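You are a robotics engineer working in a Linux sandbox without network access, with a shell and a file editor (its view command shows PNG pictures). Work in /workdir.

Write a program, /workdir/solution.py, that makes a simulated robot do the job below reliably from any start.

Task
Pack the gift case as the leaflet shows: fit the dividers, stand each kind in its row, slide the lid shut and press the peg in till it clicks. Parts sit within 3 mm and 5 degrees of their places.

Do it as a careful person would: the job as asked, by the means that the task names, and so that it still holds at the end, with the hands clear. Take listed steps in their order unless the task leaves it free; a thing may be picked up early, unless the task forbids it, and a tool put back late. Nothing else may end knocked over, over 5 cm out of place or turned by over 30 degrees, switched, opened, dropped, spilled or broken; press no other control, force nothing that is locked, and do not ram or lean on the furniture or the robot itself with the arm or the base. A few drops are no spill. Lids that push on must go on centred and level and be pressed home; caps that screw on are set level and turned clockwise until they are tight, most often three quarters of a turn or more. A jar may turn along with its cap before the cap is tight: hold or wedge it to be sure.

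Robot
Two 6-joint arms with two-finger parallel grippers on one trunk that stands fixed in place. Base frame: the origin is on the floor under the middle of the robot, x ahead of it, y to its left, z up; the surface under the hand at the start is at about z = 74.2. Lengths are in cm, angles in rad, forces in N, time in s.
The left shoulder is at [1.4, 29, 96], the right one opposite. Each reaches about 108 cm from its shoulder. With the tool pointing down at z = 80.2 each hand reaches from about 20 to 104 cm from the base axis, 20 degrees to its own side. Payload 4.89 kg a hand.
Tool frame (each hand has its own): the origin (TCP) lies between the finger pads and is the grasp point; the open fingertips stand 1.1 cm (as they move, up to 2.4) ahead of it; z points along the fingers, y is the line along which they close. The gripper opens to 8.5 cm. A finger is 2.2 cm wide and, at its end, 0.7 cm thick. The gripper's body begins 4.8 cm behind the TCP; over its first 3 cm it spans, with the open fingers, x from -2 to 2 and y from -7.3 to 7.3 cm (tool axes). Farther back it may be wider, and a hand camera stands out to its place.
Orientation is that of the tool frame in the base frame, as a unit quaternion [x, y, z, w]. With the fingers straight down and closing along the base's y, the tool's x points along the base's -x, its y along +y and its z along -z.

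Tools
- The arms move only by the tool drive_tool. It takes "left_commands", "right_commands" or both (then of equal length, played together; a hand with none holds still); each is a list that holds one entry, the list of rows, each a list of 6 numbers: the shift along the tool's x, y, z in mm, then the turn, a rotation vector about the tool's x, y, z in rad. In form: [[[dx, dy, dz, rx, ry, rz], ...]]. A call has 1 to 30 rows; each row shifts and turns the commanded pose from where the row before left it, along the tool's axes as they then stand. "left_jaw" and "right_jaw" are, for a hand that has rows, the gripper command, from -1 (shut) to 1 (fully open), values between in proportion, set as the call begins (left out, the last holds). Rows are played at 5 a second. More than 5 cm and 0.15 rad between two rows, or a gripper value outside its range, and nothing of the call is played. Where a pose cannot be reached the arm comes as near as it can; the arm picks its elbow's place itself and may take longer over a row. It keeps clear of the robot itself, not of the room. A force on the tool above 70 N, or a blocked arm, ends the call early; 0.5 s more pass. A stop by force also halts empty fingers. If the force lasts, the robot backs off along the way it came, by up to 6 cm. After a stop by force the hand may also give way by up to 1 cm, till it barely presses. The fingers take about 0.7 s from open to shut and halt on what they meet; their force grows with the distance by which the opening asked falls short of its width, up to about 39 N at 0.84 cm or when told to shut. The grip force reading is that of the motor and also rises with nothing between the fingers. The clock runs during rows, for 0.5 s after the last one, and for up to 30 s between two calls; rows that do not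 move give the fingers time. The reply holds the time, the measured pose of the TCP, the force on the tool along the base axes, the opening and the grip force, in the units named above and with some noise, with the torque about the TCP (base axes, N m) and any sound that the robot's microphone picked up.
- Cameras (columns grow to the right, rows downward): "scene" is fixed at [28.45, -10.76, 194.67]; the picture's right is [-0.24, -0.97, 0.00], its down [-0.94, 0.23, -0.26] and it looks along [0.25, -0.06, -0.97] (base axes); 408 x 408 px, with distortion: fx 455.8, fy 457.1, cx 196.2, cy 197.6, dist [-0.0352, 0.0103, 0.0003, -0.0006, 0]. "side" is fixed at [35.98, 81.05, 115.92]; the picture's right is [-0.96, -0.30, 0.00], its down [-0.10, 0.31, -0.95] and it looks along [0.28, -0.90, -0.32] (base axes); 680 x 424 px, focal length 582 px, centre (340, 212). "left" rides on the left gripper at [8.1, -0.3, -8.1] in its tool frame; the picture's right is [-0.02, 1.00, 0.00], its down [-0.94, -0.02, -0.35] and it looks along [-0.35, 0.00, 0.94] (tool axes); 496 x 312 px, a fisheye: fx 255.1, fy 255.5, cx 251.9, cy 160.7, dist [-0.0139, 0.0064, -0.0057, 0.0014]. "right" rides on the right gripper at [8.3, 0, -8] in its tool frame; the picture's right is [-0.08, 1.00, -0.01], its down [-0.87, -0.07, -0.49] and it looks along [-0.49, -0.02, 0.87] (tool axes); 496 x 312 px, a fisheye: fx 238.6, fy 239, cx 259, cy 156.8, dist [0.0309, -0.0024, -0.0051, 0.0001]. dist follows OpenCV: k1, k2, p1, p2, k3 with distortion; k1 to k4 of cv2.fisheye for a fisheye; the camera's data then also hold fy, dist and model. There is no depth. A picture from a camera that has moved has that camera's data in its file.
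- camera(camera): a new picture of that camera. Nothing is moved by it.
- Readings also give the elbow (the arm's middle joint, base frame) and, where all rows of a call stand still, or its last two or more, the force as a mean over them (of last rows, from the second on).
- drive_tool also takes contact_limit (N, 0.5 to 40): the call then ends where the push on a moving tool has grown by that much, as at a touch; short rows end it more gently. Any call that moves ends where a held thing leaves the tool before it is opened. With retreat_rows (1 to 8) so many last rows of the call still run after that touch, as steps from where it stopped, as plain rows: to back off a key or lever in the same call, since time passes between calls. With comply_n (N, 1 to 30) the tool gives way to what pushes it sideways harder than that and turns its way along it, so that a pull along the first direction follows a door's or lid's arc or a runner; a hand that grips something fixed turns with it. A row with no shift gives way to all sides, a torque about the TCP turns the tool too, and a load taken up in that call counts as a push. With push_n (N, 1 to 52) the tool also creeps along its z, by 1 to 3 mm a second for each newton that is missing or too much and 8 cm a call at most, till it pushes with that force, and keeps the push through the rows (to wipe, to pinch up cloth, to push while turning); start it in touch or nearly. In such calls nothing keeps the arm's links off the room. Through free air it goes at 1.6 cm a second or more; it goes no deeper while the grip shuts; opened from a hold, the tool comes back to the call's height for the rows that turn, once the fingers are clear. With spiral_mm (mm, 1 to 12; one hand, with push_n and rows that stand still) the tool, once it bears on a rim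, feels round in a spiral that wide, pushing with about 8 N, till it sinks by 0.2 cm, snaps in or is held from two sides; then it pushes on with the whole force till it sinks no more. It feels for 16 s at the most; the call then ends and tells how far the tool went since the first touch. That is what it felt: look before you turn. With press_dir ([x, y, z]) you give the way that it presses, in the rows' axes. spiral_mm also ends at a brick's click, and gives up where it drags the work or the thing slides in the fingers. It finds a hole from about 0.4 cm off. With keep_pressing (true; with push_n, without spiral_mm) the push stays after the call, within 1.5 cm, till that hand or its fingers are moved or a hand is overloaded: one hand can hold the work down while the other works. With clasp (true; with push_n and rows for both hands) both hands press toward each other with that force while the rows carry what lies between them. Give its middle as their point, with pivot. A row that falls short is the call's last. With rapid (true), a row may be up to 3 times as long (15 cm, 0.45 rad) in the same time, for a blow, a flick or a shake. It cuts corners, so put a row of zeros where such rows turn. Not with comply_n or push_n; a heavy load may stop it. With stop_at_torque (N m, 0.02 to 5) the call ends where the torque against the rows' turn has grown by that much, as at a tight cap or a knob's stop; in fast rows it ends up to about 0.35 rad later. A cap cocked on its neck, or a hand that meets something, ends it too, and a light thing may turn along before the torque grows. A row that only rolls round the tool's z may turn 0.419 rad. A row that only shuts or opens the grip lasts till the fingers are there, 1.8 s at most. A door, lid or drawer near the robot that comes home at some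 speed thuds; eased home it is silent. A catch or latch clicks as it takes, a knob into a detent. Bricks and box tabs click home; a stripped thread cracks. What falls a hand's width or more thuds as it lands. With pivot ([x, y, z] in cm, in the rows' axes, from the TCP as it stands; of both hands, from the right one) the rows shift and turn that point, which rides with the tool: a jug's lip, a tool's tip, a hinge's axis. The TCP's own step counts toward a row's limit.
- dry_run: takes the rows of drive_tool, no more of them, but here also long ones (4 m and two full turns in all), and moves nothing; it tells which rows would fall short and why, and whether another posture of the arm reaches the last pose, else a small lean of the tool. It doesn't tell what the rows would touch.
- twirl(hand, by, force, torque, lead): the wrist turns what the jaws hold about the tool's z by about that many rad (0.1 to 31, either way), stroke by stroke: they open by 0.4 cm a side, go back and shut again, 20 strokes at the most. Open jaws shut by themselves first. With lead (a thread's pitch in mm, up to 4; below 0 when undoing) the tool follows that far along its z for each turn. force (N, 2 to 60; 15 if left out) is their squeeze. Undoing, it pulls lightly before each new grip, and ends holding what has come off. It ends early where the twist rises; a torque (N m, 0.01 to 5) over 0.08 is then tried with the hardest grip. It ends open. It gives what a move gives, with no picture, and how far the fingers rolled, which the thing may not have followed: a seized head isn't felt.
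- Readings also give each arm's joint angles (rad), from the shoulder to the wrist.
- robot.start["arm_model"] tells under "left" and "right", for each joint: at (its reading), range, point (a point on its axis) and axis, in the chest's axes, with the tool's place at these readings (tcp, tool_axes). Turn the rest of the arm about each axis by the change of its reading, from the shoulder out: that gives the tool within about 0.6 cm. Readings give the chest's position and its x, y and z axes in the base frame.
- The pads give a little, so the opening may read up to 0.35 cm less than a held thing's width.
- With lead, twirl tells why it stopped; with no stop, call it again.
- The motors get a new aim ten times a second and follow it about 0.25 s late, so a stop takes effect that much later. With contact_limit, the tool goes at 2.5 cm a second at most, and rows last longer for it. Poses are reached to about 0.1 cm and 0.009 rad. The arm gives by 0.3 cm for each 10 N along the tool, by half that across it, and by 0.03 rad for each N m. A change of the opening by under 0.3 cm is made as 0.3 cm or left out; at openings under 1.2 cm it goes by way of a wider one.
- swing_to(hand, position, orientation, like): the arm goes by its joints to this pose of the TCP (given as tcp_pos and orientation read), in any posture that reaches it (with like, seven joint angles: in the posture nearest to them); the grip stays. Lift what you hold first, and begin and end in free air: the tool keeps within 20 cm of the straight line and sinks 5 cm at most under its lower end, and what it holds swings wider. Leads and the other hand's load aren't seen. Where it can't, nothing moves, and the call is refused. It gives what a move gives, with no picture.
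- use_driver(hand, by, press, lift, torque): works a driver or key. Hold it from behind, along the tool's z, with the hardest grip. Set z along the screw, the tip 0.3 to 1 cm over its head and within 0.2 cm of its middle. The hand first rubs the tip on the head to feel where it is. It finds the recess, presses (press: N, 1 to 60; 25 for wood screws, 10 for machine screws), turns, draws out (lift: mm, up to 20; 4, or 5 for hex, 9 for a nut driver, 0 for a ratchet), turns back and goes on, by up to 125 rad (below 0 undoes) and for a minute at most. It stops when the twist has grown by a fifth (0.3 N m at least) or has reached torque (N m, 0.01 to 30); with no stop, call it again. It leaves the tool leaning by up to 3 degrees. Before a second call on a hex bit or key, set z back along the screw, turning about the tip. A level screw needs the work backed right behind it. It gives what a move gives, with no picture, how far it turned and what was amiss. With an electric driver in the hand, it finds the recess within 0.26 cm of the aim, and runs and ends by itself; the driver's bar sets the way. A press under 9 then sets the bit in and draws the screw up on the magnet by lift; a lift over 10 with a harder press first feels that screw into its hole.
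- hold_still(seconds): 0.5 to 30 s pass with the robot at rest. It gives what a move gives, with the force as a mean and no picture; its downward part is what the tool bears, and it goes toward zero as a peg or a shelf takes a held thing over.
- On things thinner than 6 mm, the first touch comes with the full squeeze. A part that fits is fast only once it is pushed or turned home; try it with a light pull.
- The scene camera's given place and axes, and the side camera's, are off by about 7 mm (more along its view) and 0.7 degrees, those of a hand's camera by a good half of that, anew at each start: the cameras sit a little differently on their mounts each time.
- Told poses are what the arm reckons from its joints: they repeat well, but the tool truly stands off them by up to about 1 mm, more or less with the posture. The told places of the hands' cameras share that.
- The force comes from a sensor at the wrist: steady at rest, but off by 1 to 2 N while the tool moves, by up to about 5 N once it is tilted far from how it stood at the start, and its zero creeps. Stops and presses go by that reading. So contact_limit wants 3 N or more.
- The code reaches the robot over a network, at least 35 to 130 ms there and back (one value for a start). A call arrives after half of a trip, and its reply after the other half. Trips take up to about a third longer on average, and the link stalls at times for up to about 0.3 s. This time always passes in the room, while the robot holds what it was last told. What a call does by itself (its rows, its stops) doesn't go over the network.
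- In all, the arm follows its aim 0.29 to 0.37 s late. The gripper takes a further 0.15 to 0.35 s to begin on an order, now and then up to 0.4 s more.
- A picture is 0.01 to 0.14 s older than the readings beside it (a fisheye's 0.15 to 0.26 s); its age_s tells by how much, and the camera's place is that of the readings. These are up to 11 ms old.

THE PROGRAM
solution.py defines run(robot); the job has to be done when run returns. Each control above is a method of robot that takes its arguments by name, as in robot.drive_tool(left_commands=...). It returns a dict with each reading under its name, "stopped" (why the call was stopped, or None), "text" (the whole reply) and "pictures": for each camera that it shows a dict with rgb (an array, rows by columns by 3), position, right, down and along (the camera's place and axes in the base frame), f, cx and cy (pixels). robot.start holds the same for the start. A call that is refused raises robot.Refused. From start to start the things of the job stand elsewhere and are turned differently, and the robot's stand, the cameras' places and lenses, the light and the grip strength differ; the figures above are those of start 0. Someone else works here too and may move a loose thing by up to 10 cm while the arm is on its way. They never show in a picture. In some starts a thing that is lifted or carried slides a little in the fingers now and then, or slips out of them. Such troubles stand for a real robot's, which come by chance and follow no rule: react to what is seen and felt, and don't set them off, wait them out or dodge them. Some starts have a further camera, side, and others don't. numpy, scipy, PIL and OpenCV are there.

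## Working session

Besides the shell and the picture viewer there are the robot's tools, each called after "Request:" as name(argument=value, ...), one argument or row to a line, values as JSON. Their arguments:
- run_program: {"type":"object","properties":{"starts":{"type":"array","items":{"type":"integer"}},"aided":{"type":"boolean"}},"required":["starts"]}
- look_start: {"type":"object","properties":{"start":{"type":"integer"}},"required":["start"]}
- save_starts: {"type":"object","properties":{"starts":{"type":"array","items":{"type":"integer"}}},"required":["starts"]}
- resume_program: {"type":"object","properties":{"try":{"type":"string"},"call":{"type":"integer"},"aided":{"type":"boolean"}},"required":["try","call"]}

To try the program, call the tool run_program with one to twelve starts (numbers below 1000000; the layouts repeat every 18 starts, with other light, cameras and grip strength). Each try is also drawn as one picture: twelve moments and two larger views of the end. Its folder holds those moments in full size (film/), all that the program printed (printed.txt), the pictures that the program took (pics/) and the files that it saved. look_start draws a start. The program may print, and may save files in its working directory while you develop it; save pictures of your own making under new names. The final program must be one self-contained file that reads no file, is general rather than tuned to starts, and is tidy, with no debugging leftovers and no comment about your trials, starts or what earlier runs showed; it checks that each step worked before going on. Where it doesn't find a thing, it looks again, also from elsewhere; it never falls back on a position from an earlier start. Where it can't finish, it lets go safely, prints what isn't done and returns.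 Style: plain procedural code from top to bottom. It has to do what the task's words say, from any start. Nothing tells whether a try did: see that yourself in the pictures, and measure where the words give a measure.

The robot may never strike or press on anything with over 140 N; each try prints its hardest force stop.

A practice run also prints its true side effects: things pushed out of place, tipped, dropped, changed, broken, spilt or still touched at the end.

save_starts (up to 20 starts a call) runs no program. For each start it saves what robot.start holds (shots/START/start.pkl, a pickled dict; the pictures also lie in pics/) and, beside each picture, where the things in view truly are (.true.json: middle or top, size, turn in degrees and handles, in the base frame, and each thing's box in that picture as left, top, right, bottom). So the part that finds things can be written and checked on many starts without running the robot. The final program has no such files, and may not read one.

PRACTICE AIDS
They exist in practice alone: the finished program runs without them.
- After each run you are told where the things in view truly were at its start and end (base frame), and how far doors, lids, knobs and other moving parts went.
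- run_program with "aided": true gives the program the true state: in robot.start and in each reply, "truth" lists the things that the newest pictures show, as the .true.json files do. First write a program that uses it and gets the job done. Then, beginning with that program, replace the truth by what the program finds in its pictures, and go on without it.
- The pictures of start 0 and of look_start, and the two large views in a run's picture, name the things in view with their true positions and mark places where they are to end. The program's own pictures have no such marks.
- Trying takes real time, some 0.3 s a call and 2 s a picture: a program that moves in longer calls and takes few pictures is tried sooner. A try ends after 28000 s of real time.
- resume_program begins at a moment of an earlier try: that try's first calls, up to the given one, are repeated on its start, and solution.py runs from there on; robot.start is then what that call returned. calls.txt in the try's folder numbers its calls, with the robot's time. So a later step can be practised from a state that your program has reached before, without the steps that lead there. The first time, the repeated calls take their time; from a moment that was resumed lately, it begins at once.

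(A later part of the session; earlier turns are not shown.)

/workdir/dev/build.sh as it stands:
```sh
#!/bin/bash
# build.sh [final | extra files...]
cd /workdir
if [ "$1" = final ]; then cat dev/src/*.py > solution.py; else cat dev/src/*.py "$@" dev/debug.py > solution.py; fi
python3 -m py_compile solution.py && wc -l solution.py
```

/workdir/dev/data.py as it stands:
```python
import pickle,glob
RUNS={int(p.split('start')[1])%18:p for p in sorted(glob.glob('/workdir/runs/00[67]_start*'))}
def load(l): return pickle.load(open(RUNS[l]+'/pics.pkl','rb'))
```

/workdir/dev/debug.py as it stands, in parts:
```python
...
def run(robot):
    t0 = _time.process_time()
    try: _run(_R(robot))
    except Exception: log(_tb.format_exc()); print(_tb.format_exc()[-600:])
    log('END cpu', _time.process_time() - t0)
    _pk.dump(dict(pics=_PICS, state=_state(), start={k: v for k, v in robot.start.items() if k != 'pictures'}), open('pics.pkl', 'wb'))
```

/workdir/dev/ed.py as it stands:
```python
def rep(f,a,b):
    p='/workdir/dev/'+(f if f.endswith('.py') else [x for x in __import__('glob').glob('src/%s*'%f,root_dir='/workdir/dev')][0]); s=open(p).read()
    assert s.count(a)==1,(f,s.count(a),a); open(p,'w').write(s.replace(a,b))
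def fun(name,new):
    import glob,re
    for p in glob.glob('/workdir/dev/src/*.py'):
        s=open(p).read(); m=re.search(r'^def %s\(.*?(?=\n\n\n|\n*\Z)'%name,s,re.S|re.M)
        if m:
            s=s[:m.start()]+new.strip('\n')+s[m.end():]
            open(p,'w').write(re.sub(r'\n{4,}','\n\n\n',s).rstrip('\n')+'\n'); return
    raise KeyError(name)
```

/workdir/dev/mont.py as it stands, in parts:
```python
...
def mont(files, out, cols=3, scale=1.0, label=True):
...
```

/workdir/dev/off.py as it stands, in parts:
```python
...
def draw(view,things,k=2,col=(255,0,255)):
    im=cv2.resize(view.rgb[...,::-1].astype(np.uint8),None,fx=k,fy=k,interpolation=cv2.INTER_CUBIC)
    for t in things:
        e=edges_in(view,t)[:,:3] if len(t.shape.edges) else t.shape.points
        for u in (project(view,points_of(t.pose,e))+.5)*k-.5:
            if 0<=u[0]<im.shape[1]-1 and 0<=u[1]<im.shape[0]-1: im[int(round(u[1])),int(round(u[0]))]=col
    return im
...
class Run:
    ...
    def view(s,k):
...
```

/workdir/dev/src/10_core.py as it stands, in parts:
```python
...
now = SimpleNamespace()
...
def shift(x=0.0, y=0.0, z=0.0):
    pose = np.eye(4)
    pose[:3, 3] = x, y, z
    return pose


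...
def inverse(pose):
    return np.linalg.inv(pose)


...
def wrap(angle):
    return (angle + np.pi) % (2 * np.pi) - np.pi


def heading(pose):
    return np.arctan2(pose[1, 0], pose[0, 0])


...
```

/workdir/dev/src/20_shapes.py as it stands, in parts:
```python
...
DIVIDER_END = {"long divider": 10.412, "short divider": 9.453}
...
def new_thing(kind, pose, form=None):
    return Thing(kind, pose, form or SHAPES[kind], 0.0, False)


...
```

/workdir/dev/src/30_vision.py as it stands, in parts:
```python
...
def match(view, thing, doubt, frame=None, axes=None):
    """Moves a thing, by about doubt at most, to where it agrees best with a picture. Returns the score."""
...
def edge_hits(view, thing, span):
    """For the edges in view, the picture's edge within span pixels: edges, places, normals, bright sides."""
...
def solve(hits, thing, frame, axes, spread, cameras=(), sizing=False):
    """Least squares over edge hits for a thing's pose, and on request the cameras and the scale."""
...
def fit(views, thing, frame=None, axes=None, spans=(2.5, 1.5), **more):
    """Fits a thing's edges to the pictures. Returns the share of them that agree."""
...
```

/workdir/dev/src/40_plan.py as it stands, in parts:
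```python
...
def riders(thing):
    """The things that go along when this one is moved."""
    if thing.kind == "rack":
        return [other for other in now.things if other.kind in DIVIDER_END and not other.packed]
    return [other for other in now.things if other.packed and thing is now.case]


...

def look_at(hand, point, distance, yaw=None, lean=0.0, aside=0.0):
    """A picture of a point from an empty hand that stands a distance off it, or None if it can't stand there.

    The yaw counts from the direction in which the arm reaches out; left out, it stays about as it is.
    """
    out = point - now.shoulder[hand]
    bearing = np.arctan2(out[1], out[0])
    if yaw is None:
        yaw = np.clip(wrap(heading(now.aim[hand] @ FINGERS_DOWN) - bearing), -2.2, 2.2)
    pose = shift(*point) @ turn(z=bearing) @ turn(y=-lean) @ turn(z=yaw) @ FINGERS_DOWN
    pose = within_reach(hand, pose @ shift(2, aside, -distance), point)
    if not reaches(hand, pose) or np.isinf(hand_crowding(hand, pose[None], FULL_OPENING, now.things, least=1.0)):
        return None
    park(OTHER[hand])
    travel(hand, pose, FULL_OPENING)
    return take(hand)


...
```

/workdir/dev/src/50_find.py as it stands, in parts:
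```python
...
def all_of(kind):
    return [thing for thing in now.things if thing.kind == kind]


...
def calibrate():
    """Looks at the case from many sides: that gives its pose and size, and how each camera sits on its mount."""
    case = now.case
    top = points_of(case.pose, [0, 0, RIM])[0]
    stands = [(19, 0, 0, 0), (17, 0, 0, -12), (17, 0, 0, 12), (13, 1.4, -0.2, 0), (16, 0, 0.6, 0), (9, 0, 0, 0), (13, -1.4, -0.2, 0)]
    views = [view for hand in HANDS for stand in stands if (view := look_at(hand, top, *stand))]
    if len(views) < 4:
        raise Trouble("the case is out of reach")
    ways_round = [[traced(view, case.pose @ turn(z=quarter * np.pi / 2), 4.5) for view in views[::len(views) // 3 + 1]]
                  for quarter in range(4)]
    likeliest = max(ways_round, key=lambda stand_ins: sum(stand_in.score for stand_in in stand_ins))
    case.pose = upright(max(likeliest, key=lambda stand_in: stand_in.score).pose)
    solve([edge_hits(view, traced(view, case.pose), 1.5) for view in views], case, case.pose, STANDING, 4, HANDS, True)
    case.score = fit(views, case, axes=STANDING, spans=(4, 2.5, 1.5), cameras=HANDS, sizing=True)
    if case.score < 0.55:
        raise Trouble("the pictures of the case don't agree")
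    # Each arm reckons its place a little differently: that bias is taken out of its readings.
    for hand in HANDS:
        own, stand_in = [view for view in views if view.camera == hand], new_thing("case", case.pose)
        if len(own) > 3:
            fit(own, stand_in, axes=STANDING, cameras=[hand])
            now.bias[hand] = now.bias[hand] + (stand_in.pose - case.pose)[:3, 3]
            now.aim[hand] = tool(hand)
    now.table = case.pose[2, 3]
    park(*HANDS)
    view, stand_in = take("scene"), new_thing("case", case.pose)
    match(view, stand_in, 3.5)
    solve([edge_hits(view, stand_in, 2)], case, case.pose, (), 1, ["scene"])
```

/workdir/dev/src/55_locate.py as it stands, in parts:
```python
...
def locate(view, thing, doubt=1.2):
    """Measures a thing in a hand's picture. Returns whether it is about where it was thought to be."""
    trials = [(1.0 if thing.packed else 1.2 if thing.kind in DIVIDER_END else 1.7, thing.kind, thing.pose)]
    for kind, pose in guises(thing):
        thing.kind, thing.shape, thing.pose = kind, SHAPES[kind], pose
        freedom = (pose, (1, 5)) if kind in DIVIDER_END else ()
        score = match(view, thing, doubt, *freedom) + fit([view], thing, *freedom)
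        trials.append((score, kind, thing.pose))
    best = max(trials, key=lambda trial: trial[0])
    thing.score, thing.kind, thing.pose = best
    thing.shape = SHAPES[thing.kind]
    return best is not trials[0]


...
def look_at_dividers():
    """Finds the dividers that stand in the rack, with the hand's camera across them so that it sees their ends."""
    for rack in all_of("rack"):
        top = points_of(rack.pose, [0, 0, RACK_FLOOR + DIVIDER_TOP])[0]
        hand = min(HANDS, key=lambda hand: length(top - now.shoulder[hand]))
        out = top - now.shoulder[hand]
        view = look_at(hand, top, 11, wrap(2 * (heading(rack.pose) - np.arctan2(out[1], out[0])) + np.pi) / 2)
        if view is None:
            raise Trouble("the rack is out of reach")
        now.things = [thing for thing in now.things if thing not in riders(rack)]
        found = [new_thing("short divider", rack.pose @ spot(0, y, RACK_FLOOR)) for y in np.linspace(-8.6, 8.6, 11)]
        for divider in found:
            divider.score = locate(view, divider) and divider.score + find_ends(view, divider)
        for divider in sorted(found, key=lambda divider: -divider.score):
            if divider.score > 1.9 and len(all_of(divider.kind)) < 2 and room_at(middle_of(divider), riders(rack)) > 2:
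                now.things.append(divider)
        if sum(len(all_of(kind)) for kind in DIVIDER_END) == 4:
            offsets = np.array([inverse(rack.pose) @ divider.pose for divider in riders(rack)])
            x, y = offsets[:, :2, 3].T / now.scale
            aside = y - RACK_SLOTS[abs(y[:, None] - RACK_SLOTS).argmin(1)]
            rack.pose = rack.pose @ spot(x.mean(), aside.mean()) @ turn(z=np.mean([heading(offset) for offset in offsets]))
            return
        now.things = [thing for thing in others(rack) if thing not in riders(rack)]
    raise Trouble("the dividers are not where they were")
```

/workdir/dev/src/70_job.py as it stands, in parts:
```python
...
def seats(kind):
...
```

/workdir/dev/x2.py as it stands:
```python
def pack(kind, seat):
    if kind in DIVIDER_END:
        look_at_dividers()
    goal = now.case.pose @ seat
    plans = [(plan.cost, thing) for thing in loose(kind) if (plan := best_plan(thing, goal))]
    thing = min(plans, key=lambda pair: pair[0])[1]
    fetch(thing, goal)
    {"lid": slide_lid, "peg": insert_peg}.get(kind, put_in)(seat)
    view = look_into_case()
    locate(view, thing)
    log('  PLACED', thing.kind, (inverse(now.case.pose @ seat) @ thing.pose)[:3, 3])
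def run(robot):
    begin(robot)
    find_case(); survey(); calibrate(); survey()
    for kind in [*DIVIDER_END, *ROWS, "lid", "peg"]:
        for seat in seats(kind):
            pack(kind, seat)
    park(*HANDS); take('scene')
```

```bash
cd /workdir && for s in 0 4 8; do echo == $s; grep 'calibrated\|dividers pic\|lower\|case check\|TROUBLE\|False\|  case [lr]' runs/010_start$s/log.txt | cut -c1-180; done
```

```text
== 0
 122.3 calibrated 1.0479 74.30 0.83 [ 0.11  0.08 -0.  ] [-0.09  0.02 -0.08] err [-0.04 -0.01  0.08] yaw -0.2 tilt 0.0/0 [ 0.03 -0.12 -0.63  0.12  0.15 -0.14] [-0.43  0.16 -0.13 -0.
 133.9   dividers pic 18 s 2.93 err [ 0.01 -0.11 -0.01] yaw -0 s 2.82 err [ 1.52  2.39 -0.01] yaw -0 l 2.65 err [ 0.01 -0.04 -0.01] yaw -0 l 2.63 err [ 0.02 -0.1  -0.01] yaw -0
 166.3   case check 0.92 [0.02 0.02 0.  ] err [-0.01 -0.06 -0.05] yaw -0.4 tilt 0.3/0
 178.7   lower -0.12 [ 0.4 -0.2  0.4] [ 0.03 -0.06  0.01]
 187.7   case right pic 22 0.89 err [-0.03  0.    0.08] yaw -0.2 tilt 0.0/0
 187.7   locate long divider right pic 22 False 1.00 err [ 0.05 -0.03  0.1 ] yaw -0.2 tilt 0.0/0
 200.0   dividers pic 23 s 2.84 err [-0.02 -0.09 -0.01] yaw -0 s 2.75 err [ 1.64  2.48 -0.01] yaw -0 l 2.71 err [-0.02 -0.11 -0.01] yaw -0
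 232.7   case check 0.94 [ 0.01  0.01 -0.01] err [-0.05 -0.08 -0.09] yaw 0.1 tilt 0.2/0
 245.1   lower -0.13 [-0.3 -0.2  0.5] [ 0.03 -0.09  0.01]
 254.1   case right pic 27 0.91 err [-0.02 -0.01  0.08] yaw -0.3 tilt 0.0/0
 254.1   locate long divider right pic 27 False 1.00 err [-0.05 -0.02  0.1 ] yaw -0.3 tilt 0.0/0
 264.8   dividers pic 28 s 2.82 err [ 0.01 -0.04 -0.01] yaw -0 s 2.74 err [ 1.71  2.62 -0.01] yaw -0
 295.6   case check 0.97 [-0.03  0.03  0.03] err [ 0.02 -0.08 -0.04] yaw -0.5 tilt 0.4/0
 308.0   lower -0.09 [ 0.6 -0.7  0.8] [0.03 0.07 0.  ]
 317.0   case right pic 32 0.97 err [-0.06 -0.    0.08] yaw -0.2 tilt 0.0/0
 328.2 !! TROUBLE the dividers are not where they were (pic 33)
== 4
 122.5 calibrated 0.9402 74.20 0.97 [-0.   -0.01 -0.03] [-0.    0.01  0.03] err [-0.06 -0.01 -0.02] yaw -0.4 tilt 0.0/0 [ 0.05  0.   -0.83  0.16 -0.04 -0.23] [ 0.01 -0.47  0.26 -0.
 132.5   dividers pic 18 s 2.85 err [-0.03  0.05 -0.05] yaw 0. s 2.81 err [-0.01  0.04 -0.05] yaw 0. l 2.70 err [-0.   -0.03 -0.05] yaw 0. l 2.67 err [-0.08  0.02 -0.05] yaw 0.
 157.0   case check 0.96 [ 0.02  0.   -0.  ] err [ 0.   -0.02 -0.01] yaw -0.5 tilt 0.3/0
 168.6   lower -0.01 [0.3 0.  1. ] [0.15 0.09 0.04]
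 177.0   case left pic 22 0.98 err [-0.06  0.   -0.02] yaw -0.4 tilt 0.0/0
 183.4   dividers pic 23 s 3.29 err [-0.04  0.07 -0.05] yaw 0. s 3.12 err [-0.66  0.71 -0.05] yaw 0. l 2.64 err [-0.05  0.01 -0.05] yaw 0.
 207.5   case check 0.96 [ 0.01 -0.01  0.01] err [0.03 0.02 0.39] yaw -0.4 tilt 0.3/1
 218.3   lower 0.52 [ 0.3 -0.1  0.1] [0.05 0.07 0.01]
 226.8   case left pic 27 0.98 err [-0.04 -0.01 -0.02] yaw -0.4 tilt 0.0/0
 226.8   locate long divider left pic 27 False 1.00 err [ 0.04 -0.13 -0.06] yaw -0.4 tilt 0.0/0
 233.2   dividers pic 28 s 3.00 err [-0.01  0.07 -0.05] yaw 0. s 2.95 err [-0.85  0.95 -0.05] yaw 0.
 260.1   case check 0.95 [-0.01  0.   -0.03] err [-0.04  0.03 -0.02] yaw -0.3 tilt 0.0/0
 271.8   lower -0.01 [0.1 0.1 1. ] [-0.01  0.14  0.  ]
 281.1   case left pic 32 0.96 err [-0.08 -0.01 -0.02] yaw -0.4 tilt 0.0/0
 285.9   dividers pic 33 s 2.87 err [-0.99  1.11 -0.05] yaw 0.
 311.5   case check 0.97 [0.02 0.04 0.02] err [-1.36 -0.06 -0.11] yaw -0.3 tilt 0.3/0
 317.9   lower 4.39 [-0.8  0.2  0.7] [ 0.01 -0.04  0.01]
 322.2   lower 4.49 [0.  0.2 0. ] [-0.01  0.03  0.01]
 327.2   lower 4.36 [ 0.2 -0.3  1.6] [0.01 0.09 0.02]
 331.9   lower 5.01 [ 0.   0.1 -0.5] [0.01 0.01 0.01]
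 337.7   lower 4.24 [-0.5 -0.1  1.8] [0.03 0.22 0.  ]
 339.1 !! TROUBLE the short divider does not go down (pic 36)
== 8
 122.5 calibrated 0.9255 73.59 0.88 [0.06 0.06 0.  ] [-0.02 -0.03 -0.  ] err [ 0.04  0.01 -0.02] yaw 0.3 tilt 0.0/0 [ 0.36 -0.38  0.05  0.14  0.13 -0.64] [ 0.25 -0.47 -0.04 -0.21  
 132.6   dividers pic 18 s 2.58 err [-0.39  0.06  0.6 ] yaw -0 l 2.44 err [-0.21 -0.01  0.6 ] yaw -0 l 2.40 err [-0.36 -0.04  0.6 ] yaw -0 s 2.24 err [-0.48  0.36  0.6 ] yaw -0
 157.5   case check 0.97 [ 0.01 -0.01  0.03] err [ 0.   -0.04  0.61] yaw 0.4 tilt 0.3/0
 168.2   lower 0.61 [ 0.  -0.1  0.7] [ 0.07 -0.04  0.01]
 177.6   case left pic 22 0.98 err [ 0.06  0.01 -0.02] yaw 0.4 tilt 0.0/0
 182.9   dividers pic 23 s 2.82 err [-0.44 -0.3   0.6 ] yaw -0 l 2.51 err [-0.35  0.02  0.6 ] yaw -0 s 2.46 err [-0.59 -0.25  0.6 ] yaw -0
 208.9   case check 0.98 [-0.04 -0.01  0.  ] err [ 0.05 -0.04  0.61] yaw -0.3 tilt 0.3/0
 219.7   lower 0.61 [-0.6 -0.1  0.1] [-0.05 -0.01  0.  ]
 229.1   case left pic 27 0.97 err [ 0.05  0.02 -0.02] yaw 0.5 tilt 0.0/0
 229.1   locate long divider left pic 27 False 1.00 err [ 0.01 -0.15 -0.02] yaw 0.5 tilt 0.0/0
 234.5   dividers pic 28 s 2.98 err [-0.34  0.34  0.6 ] yaw -0 s 2.59 err [-0.48  0.42  0.6 ] yaw -0
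 246.5   locate short divider left pic 30 False 1.20 err [0.06 0.28 0.6 ] yaw -0.4 tilt 0.0/0
 246.5 !! TROUBLE the short divider is not where it was (pic 30)
```

```bash
cd /workdir && cat > dev/t15.py <<'E'
exec(open('/workdir/dev/off.py').read())
ims=[]
for r,k in (('010_start0',18),('010_start0',33),('010_start4',23),('010_start4',33)):
    R=Run(r); v=R.view(k); ims.append(draw(v,riders(all_of('rack')[0]),1))
mont(ims,'v/a.png',2,1.2)
E
python3 dev/t15.py
```

```text
(no output)
```

View /workdir/v/a.png

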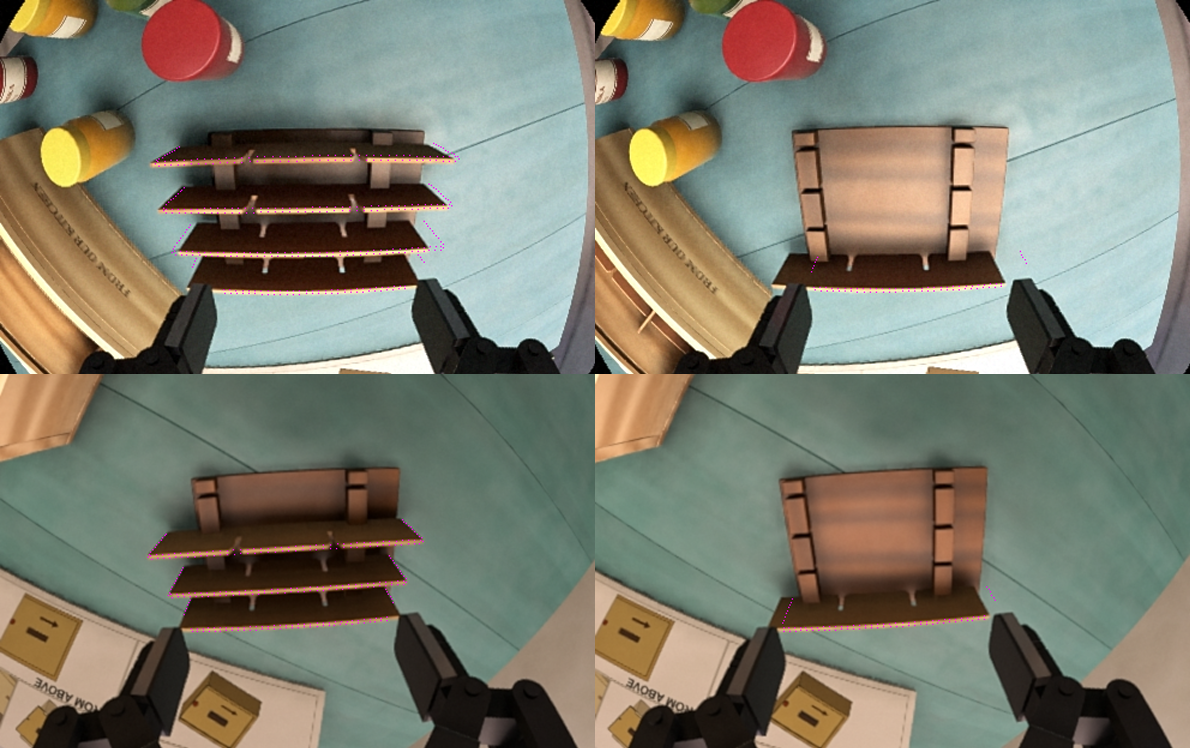

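```bash
cd /workdir && cat > dev/t15.py <<'E'
exec(open('/workdir/dev/off.py').read())
ims=[]
for r,k in (('010_start0',22),('010_start0',32),('010_start4',27),('010_start4',32),('010_start8',27)):
    R=Run(r); v=R.view(k); s=''; now.things=[t for t in now.things if not t.packed]; T=[]
    for kind in DIVIDER_END:
        for seat in seats(kind):
            t=new_thing(kind,now.case.pose@seat); t.packed=True
            s+='| %.2f %.2f '%(match(v,t,.3,t.pose,(1,)),fit([v],t,t.pose,(1,))); s+='%.2f '%(inverse(now.case.pose@seat)@t.pose)[1,3]; T.append(t)
    print(s); ims.append(draw(v,T,1))
mont(ims[:4],'v/a.png',2,1.2)
E
python3 dev/t15.py
```

```text
| 0.42 0.47 -0.04 | 0.08 0.10 -0.02 | -0.02 0.14 0.63 | -0.09 0.04 -0.13 
| 0.37 0.55 -0.03 | 0.39 0.54 -0.05 | 0.57 0.65 -0.04 | -0.06 0.03 -0.86 
| 0.57 0.71 0.03 | 0.44 0.34 0.05 | -0.12 0.07 -0.38 | -0.07 0.09 -0.30 
| 0.39 0.58 -0.03 | 0.43 0.67 -0.03 | 0.64 0.71 -0.00 | -0.13 0.08 0.13 
| 0.44 0.63 0.00 | 0.42 0.43 -0.02 | -0.02 0.17 -0.19 | -0.09 0.05 -0.07 
```

View /workdir/v/a.png

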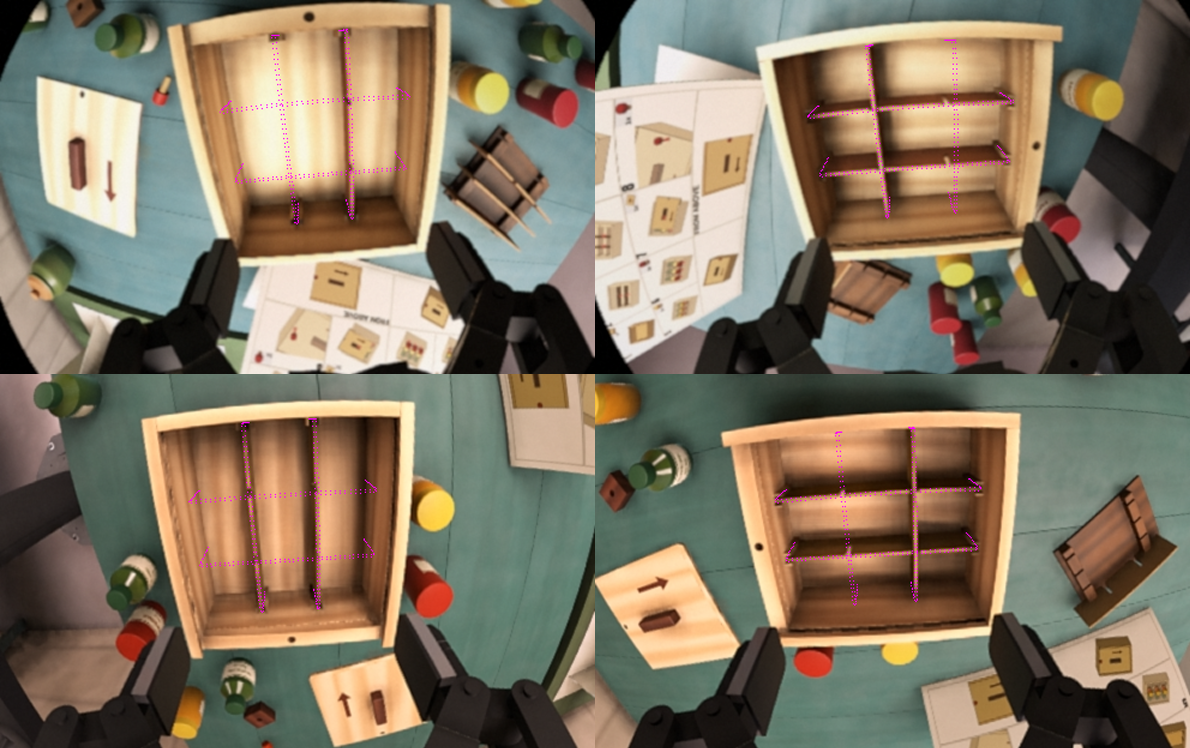

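```bash
cd /workdir && cat > /tmp/e.py <<'E'
import sys; sys.path.insert(0,'/workdir/dev')
from ed import *
rep('40','lean=0.0, aside=0.0):','lean=0.0, aside=0.0, back=2.0):')
rep('40','shift(2, aside, -distance)','shift(back, aside, -distance)')
rep('55','''look_at(hand, top, 11, wrap(2 * (heading(rack.pose) - np.arctan2(out[1], out[0])) + np.pi) / 2)''','''look_at(hand, top, 11, wrap(2 * (heading(rack.pose) - np.arctan2(out[1], out[0])) + np.pi) / 2, back=-1)''')
rep('55','''    trials = [(1.0 if thing.packed else 1.2 if thing.kind in DIVIDER_END else 1.7, thing.kind, thing.pose)]''','''    trials = [(1.7 - 0.7 * thing.packed - 0.5 * (thing.kind in DIVIDER_END), thing.kind, thing.pose)]''')
rep('50','''    solve([edge_hits(view, stand_in, 2)], case, case.pose, (), 1, ["scene"])
''','''    solve([edge_hits(view, stand_in, 2)], case, case.pose, (), 1, ["scene"])
    now.things = [case]
''')
rep('debug.py',"print(_tb.format_exc()[-600:])","print(_tb.format_exc()[-100:])")
E
python3 /tmp/e.py; dev/build.sh dev/x2.py
```

```text
1396 solution.py
```

Request:
run_program(
  starts=[0,4,8],
  aided=true,
)

```text
start 0: the program ran to its end; ended at 1026 s after 585 calls; force stops 0; side effects: none; picture: runs/011_start0/film.png
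truly, at the start (base frame, cm): pine gift case middle [68.7, -19.2, 80.1], turned -174.0 degrees; long divider middle [72.9, 13.4, 77.5], turned 59.0 degrees; short divider middle [79.1, 9.7, 77.5], turned 59.0 degrees; long divider middle [76.0, 11.6, 77.5], turned 59.0 degrees; short divider middle [82.2, 7.8, 77.5], turned 59.0 degrees; small oil bottle middle [56.7, -40.6, 78.7], turned -120.0 degrees; small oil bottle middle [54.6, 10.3, 78.7], turned -176.0 degrees; small oil bottle middle [49.4, -60.1, 78.7], turned -92.0 degrees; small honey jar middle [47.7, -25.6, 78.4], turned 116.0 degrees; small honey jar middle [62.3, -1.0, 78.4], turned -65.0 degrees; small honey jar middle [49.3, 2.5, 78.4], turned -4.0 degrees; round paprika tin middle [62.3, 11.6, 78.4], turned -122.0 degrees; round paprika tin middle [48.4, -8.0, 78.4], turned 81.0 degrees; round paprika tin middle [56.5, 24.1, 78.4], turned -169.0 degrees; sliding lid middle [73.6, -56.2, 75.7], turned 161.0 degrees; red locking peg middle [64.1, -38.5, 75.2], turned -110.0 degrees
truly, at the end (base frame, cm): pine gift case middle [68.7, -19.2, 80.1], turned -174.0 degrees; long divider middle [68.7, -15.8, 77.7], turned 6.0 degrees; short divider middle [72.7, -18.8, 77.7], turned 96.0 degrees; long divider middle [69.4, -22.6, 77.7], turned 6.0 degrees; short divider middle [65.3, -19.6, 77.7], turned -84.0 degrees; small oil bottle middle [77.2, -25.3, 79.5], turned -164.0 degrees; small oil bottle middle [69.7, -25.9, 79.5], turned 144.0 degrees; small oil bottle middle [62.2, -26.8, 79.5], turned -131.0 degrees; small honey jar middle [76.5, -18.5, 79.3], turned -179.0 degrees; small honey jar middle [69.0, -19.2, 79.3], turned -64.0 degrees; small honey jar middle [61.6, -19.9, 79.3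], turned -3.0 degrees; round paprika tin middle [68.3, -12.2, 79.3], turned -162.0 degrees; round paprika tin middle [75.8, -11.6, 79.3], turned 91.0 degrees; round paprika tin middle [60.7, -12.9, 79.3], turned 147.0 degrees; sliding lid middle [68.1, -19.2, 85.9], turned -174.0 degrees; red locking peg middle [47.3, -29.9, 75.2], turned 20.0 degrees

start 4: the program ran to its end; ended at 705 s after 399 calls; force stops 0; side effects: none; picture: runs/011_start4/film.png
truly, at the start (base frame, cm): pine gift case middle [73.3, 9.8, 79.5], turned -86.0 degrees; long divider middle [74.5, 38.7, 77.2], turned 133.0 degrees; short divider middle [79.2, 43.1, 77.2], turned 133.0 degrees; long divider middle [76.9, 40.9, 77.2], turned 133.0 degrees; short divider middle [81.6, 45.3, 77.2], turned 133.0 degrees; small oil bottle middle [55.3, 2.7, 78.2], turned 83.0 degrees; small oil bottle middle [50.7, 24.3, 78.2], turned -67.0 degrees; small oil bottle middle [66.8, -13.8, 78.2], turned 171.0 degrees; small honey jar middle [49.5, 40.6, 78.0], turned 161.0 degrees; small honey jar middle [58.4, -20.6, 78.0], turned -5.0 degrees; small honey jar middle [87.5, 12.3, 78.0], turned 115.0 degrees; round paprika tin middle [53.9, 33.6, 78.0], turned 12.0 degrees; round paprika tin middle [89.5, 2.3, 78.0], turned 79.0 degrees; round paprika tin middle [55.2, -4.3, 78.0], turned 119.0 degrees; sliding lid middle [89.2, -22.9, 75.6], turned -73.0 degrees; red locking peg middle [70.6, -35.2, 75.1], turned -166.0 degrees
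truly, at the end (base frame, cm): pine gift case middle [73.3, 9.8, 79.5], turned -86.0 degrees; long divider middle [70.1, 9.9, 77.4], turned 93.0 degrees; short divider middle [73.0, 13.4, 77.4], turned -176.0 degrees; long divider middle [76.3, 10.2, 77.4], turned 94.0 degrees; short divider middle [73.4, 6.7, 77.4], turned -177.0 degrees; small oil bottle middle [79.9, 3.7, 79.0], turned 11.0 degrees; small oil bottle middle [79.1, 17.0, 79.0], turned -29.0 degrees; small oil bottle middle [79.5, 10.3, 79.0], turned -160.0 degrees; small honey jar middle [72.9, 16.8, 78.8], turned 89.0 degrees; small honey jar middle [73.7, 3.2, 78.8], turned -1.0 degrees; small honey jar middle [73.3, 10.0, 78.8], turned 119.0 degrees; round paprika tin middle [66.6, 16.4, 78.8], turned -26.0 degrees; round paprika tin middle [89.5, 2.3, 78.0], turned 79.0 degrees; round paprika tin middle [53.1, 3.1, 78.0], turned 120.0 degrees; sliding lid middle [89.2, -22.9, 75.6], turned -73.0 degrees; red locking peg middle [70.6, -35.2, 75.1], turned -166.0 degrees
 raise Trouble("the %s is not where it was" % kind)
<run_path>.Trouble: the tin is not where it was

start 8: the program ran to its end; ended at 675 s after 393 calls; force stops 0; side effects: none; picture: runs/011_start8/film.png
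truly, at the start (base frame, cm): pine gift case middle [67.1, 0.6, 78.8], turned -99.0 degrees; long divider middle [72.5, 28.5, 76.5], turned 82.0 degrees; short divider middle [78.8, 27.6, 76.5], turned 82.0 degrees; long divider middle [75.7, 28.0, 76.5], turned 82.0 degrees; short divider middle [82.0, 27.1, 76.5], turned 82.0 degrees; small oil bottle middle [51.0, 27.3, 77.6], turned 9.0 degrees; small oil bottle middle [50.8, 3.6, 77.6], turned -24.0 degrees; small oil bottle middle [57.5, 41.2, 77.6], turned -11.0 degrees; small honey jar middle [48.3, -20.2, 77.3], turned -140.0 degrees; small honey jar middle [58.9, 18.4, 77.3], turned 104.0 degrees; small honey jar middle [59.4, 30.8, 77.3], turned 155.0 degrees; round paprika tin middle [42.8, -36.2, 77.3], turned -147.0 degrees; round paprika tin middle [85.9, 5.7, 77.3], turned 4.0 degrees; round paprika tin middle [46.3, -27.5, 77.3], turned -175.0 degrees; sliding lid middle [75.0, -41.2, 74.9], turned -63.0 degrees; red locking peg middle [53.2, -31.2, 74.5], turned -9.0 degrees
truly, at the end (base frame, cm): pine gift case middle [67.1, 0.6, 78.8], turned -99.0 degrees; long divider middle [64.2, 1.4, 76.7], turned 81.0 degrees; short divider middle [67.6, 4.2, 76.7], turned -9.0 degrees; long divider middle [70.2, 0.4, 76.7], turned 81.0 degrees; short divider middle [66.7, -2.4, 76.7], turned -8.0 degrees; small oil bottle middle [74.2, 6.5, 78.3], turned 50.0 degrees; small oil bottle middle [72.3, -6.6, 78.3], turned -77.0 degrees; small oil bottle middle [73.2, 0.0, 78.3], turned -15.0 degrees; small honey jar middle [66.3, -5.8, 78.1], turned -138.0 degrees; small honey jar middle [67.3, 0.9, 78.1], turned 106.0 degrees; small honey jar middle [68.2, 7.4, 78.1], turned 71.0 degrees; round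 paprika tin middle [42.8, -36.2, 77.3], turned -147.0 degrees; round paprika tin middle [62.2, 8.4, 78.1], turned 20.0 degrees; round paprika tin middle [46.3, -27.5, 77.3], turned -175.0 degrees; sliding lid middle [75.0, -41.2, 74.9], turned -63.0 degrees; red locking peg middle [53.2, -31.2, 74.5], turned -9.0 degrees
])[1]
            ~~~^^^^^^^^^^^^^^^^^^^^^^^^^^^^^^^^^
ValueError: min() iterable argument is empty
```

```bash
cd /workdir && sed -n '/FETCH lid/,$p' runs/011_start0/log.txt | cut -c1-190; for s in 0 4 8; do echo == $s; grep 'lower\|PLACED\|False' runs/011_start$s/log.txt | awk '{$1="";print}' | cut -c1-45 | sed 's/lower \([^ ]*\).*/L\1/; s/PLACED//' | tr '\n' ' '; echo; done; grep 'case check' runs/011_start4/log.txt | cut -c20-120
```

```text
 854.0 FETCH lid [ 73.86 -56.1 ]
 864.4   locate lid right pic 74 True 4.06 err [0.14 0.04 0.08] yaw 0.1 tilt 0.0/0
 872.7   locate lid right pic 75 True 4.01 err [0.2  0.1  0.08] yaw 0.3 tilt 0.0/0
 879.3  fetched lid right cost 0.51 w 1.89 2.12 slack 2.40 hold [ 0.   -0.    3.52] lean 0.00
 886.2   case check 0.00 [0. 0. 0.] err [0.16 0.07 0.03] yaw 0.1 tilt 0.4/0
 886.2   load pic 76 slid [0.07 0.   0.04] [0.   0.25 0.  ] 1.68 err [0.08 0.06 0.07] yaw 0.1 tilt 0.6/0 [ 0.52 -0.78 -1.35]
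 893.0    slide 22.50 [ 0.04 -0.69 -1.61] [ 0.08 -0.03  0.02] err [0.1  0.04 0.05] yaw -0.4 tilt 0.4/0 err [0.01 0.07 0.07] yaw -0.2 tilt 0.0/0 0
 896.5    slide 21.50 [ 0.14 -1.02 -1.82] [0.12 0.   0.02] err [0.03 0.06 0.08] yaw 0.1 tilt 0.1/0 err [0.01 0.07 0.07] yaw -0.2 tilt 0.0/0 0
 899.8    slide 20.50 [-0.1  -0.47 -1.48] [ 0.07 -0.03  0.03] err [0.07 0.04 0.12] yaw 0.1 tilt 0.1/0 err [0.01 0.07 0.07] yaw -0.2 tilt 0.0/0 0
 903.0    slide 18 [ 0.17 -0.69 -1.43] [0.06 0.02 0.03] err [0.06 0.05 0.09] yaw 0.1 tilt 0.1/0 err [0.01 0.07 0.07] yaw -0.2 tilt 0.0/0 0
 907.1    slide 14 [ 0.16 -0.34 -1.45] [0.05 0.01 0.02] err [0.02 0.06 0.09] yaw -0.4 tilt 0.3/0 err [0.01 0.07 0.07] yaw -0.2 tilt 0.0/0 0
 911.2    slide 10 [-0.13 -0.16 -1.11] [-0.04 -0.03  0.02] err [0.04 0.04 0.05] yaw -0.4 tilt 0.2/0 err [0.01 0.07 0.07] yaw -0.2 tilt 0.0/0 0
 915.3    slide 6 [ 0.14 -0.43 -0.96] [0.04 0.01 0.02] err [0.11 0.02 0.12] yaw -0.4 tilt 0.2/0 err [0.01 0.07 0.07] yaw -0.2 tilt 0.0/0 0
 918.8    slide 3 [-0.06 -0.59 -0.54] [0.09 0.07 0.02] err [0.1  0.05 0.11] yaw 0.1 tilt 0.4/0 err [0.01 0.07 0.07] yaw -0.2 tilt 0.0/0 0
 921.9    slide 1 [-0.33 -0.25 -0.68] [ 0.02  0.04 -0.01] err [0.09 0.06 0.1 ] yaw -0.0 tilt 0.3/0 err [0.01 0.07 0.07] yaw -0.2 tilt 0.0/0 0
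 925.4    slide 0 [-0.37 -0.74  0.39] [ 0.23 -0.12 -0.01] err [0.05 0.06 0.09] yaw 0.1 tilt 0.4/0 err [0.01 0.07 0.07] yaw -0.2 tilt 0.0/0 0
 927.9    slide -0.30 [-7.83 -2.06  0.78] [ 0.1  -0.09  0.08] err [0.03 0.01 0.11] yaw -0.2 tilt 0.1/0 err [0.01 0.07 0.07] yaw -0.2 tilt 0.0/0 0
 936.0   case right pic 88 0.93 err [0.01 0.07 0.07] yaw -0.3 tilt 0.0/0
 936.0   locate lid right pic 88 True 1.77 err [ 0.01 -0.01  0.14] yaw -0.3 tilt 0.0/0
 936.0   PLACED lid [-0.07  0.02 -0.  ]
 936.0 FETCH peg [ 62.73 -37.21]
 942.5   locate peg right pic 89 True 3.15 err [0.08 0.07 0.04] tilt 90.0/92
 951.3   locate peg right pic 90 True 3.11 err [0.13 0.14 0.04] tilt 90.0/92
 957.7  fetched peg right cost 2.60 w 1.89 1.88 slack 2.40 hold [ 0.9  -0.    4.27] lean 0.55
 964.7   case check 0.61 [0.2  0.06 0.  ] err [ 0.17 -0.01  0.11] tilt 0.1/2
 964.7   load pic 91 slid [-1.55 -0.    0.19] [ 0.   23.01 -0.  ] 1.14 err [-0.53  0.38  0.15] tilt 23.2/2 [-0.57 -1.9  -0.86]
 964.7    hole 0.00 [11.55 -0.   10.32]
 973.6    peg 0.85 [-1.71 -3.02 -1.35] err [-0.54  0.42 -0.11] tilt 0.0/21
 973.6    SOUND heard thud
 988.6    press -0.30 [ 0.51 -0.48  0.5 ] 0 
 990.5    press -0.48 [ 0.39 -0.5   0.62] 0 
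 992.3    press -0.69 [ 0.42 -0.35  0.86] 0 
 994.2    press -0.97 [ 0.62 -0.31  0.53] 0 
 996.0    press -1.14 [ 0.71 -0.46  0.55] 0 
 997.9    press -1.34 [ 0.81 -0.71  0.34] 0 
 999.7    press -1.55 [ 0.72 -0.51  0.27] 0 
1001.5    press -1.74 [ 0.73 -0.74  0.99] 0 
1003.4    press -1.75 [ 0.01 -1.05  5.43] 0 
1005.2    press -1.75 [-1.35 -1.45 10.34] 0 
1007.1    press -1.75 [-2.41 -1.78 15.14] 0 
1008.9    press -1.75 [-4.04 -2.29 21.97] 0 
1010.8    press -1.75 [-5.15 -2.48 27.04] 0 
1012.7    press -1.75 [-5.34 -0.21 31.44] 0 
1014.6    press -1.75 [-6.4  -0.51 36.14] 0 
1016.4    press -1.76 [-8.3  -3.38 41.06] 0 
1021.0   case right pic 94 0.93 err [0.04 0.08 0.07] yaw -0.3 tilt 0.0/0
1021.0   locate peg right pic 94 False 1.70 err [ 9.7   9.59 10.74] tilt 0.0/92
1021.0   PLACED peg [0.03 0.01 0.  ]
1025.9 END cpu 132.02
== 0
 L-0.03   long divider [-0. -0.03 0. ]  L-0.01   long divider [ 0. -0.01 0. ]  L-0.02   short divider [ 0. -0.03 0. ]  L0.03   short divider [-0. 0. 0.]  L0.01   bottle [ 0.01 -0.07 0. ]  L-0.01   bottle [-0.05 -0. 0. ]  L0.01   bottle [-0.06 -0.13 0. ]  L0.03   jar [0.03 0.15 0. ]  L0.01   jar [-0.08 -0.04 0. ]  L0.04   jar [0.07 0.13 0. ]  L0.01   tin [0.03 0.16 0. ]  L0.00   tin [ 0.07 -0.08 0. ]  L0.02   tin [-0.01 -0.01 -0. ]   lid [-0.07 0.02 -0. ]  locate peg right pic 94 False 1.70 err [ 9.7   peg [0.03 0.01 0. ] 
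== 4
 L-0.03   long divider [ 0. -0. 0.]  L0.00   long divider [-0. -0.05 0. ]  L-0.04   short divider [-0. -0.04 0. ]  L0.01   short divider [-0. 0.03 0. ]  L-0.00   bottle [0.16 0.06 0. ]  L-0.00   bottle [-0.05 0.05 0. ]  L0.01   bottle [0.1 0. 0. ]  L-0.00   jar [-0.01 0.04 0. ]  L-0.00   jar [-0.01 0.02 0. ]  L0.04   jar [0.06 0.01 0. ]  L0.39   tin [0.02 0.01 0. ]  locate tin right pic 67 False 1.70 err [ 2.0 
== 8
 L0.00   long divider [-0. 0.06 0. ]  L-0.01   long divider [0. 0.06 0. ]  L0.00   short divider [-0. -0.04 0. ]  L-0.04   short divider [-0. 0.03 0. ]  L-0.02   bottle [ 0.04 -0.07 0. ]  L0.03   bottle [-0.11 0.03 0. ]  L-0.00   bottle [ 0.02 -0.03 0. ]  L-0.01   jar [ 0.02 -0.02 0. ]  L-0.01   jar [-0.02 0.07 0. ]  L0.01   jar [-0.05 0.08 0. ]  L0.01   tin [-0.03 -0.03 0. ] 
 0.96 [0.   0.02 0.01] err [-0.07  0.07 -0.06] yaw 0.4 tilt 0.2/0
 0.95 [0.01 0.03 0.01] err [-0.04  0.06 -0.04] yaw -0.4 tilt 0.2/0
 0.96 [ 0.    0.01 -0.02] err [ 0.01  0.   -0.1 ] yaw -0.3 tilt 0.1/0
 0.96 [-0.01 -0.    0.02] err [-0.07  0.02 -0.03] yaw 0.6 tilt 0.1/0
 0.96 [-0.    0.04 -0.06] err [-0.01  0.05 -0.03] tilt 0.0/0
 0.96 [ 0.01 -0.01 -0.04] err [-0.06  0.08 -0.04] tilt 0.1/1
 0.97 [-0.   -0.   -0.02] err [ 0.03  0.07 -0.04] tilt 0.2/1
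 0.97 [0.03 0.03 0.02] err [-0.03  0.03 -0.06] tilt 0.2/0
 0.97 [-0.01 -0.   -0.01] err [ 0.02  0.07 -0.05] tilt 0.1/0
 0.96 [ 0.02 -0.   -0.03] err [-0.08  0.07 -0.07] tilt 0.2/0
 0.92 [-0.02  0.01  0.04] err [-0.01 -0.02 -0.03] tilt 0.2/0
```

```bash
cd /workdir
cat > dev/t15.py <<'E'
exec(open('/workdir/dev/off.py').read())
ims=[]; R=Run('011_start0')
for k in (76,88,90,91):
    v=R.view(k); ims.append(draw(v,all_of('peg')+all_of('lid'),2))
mont(ims,'v/a.png',2,.7)
E
python3 dev/t15.py
```

```text
(no output)
```

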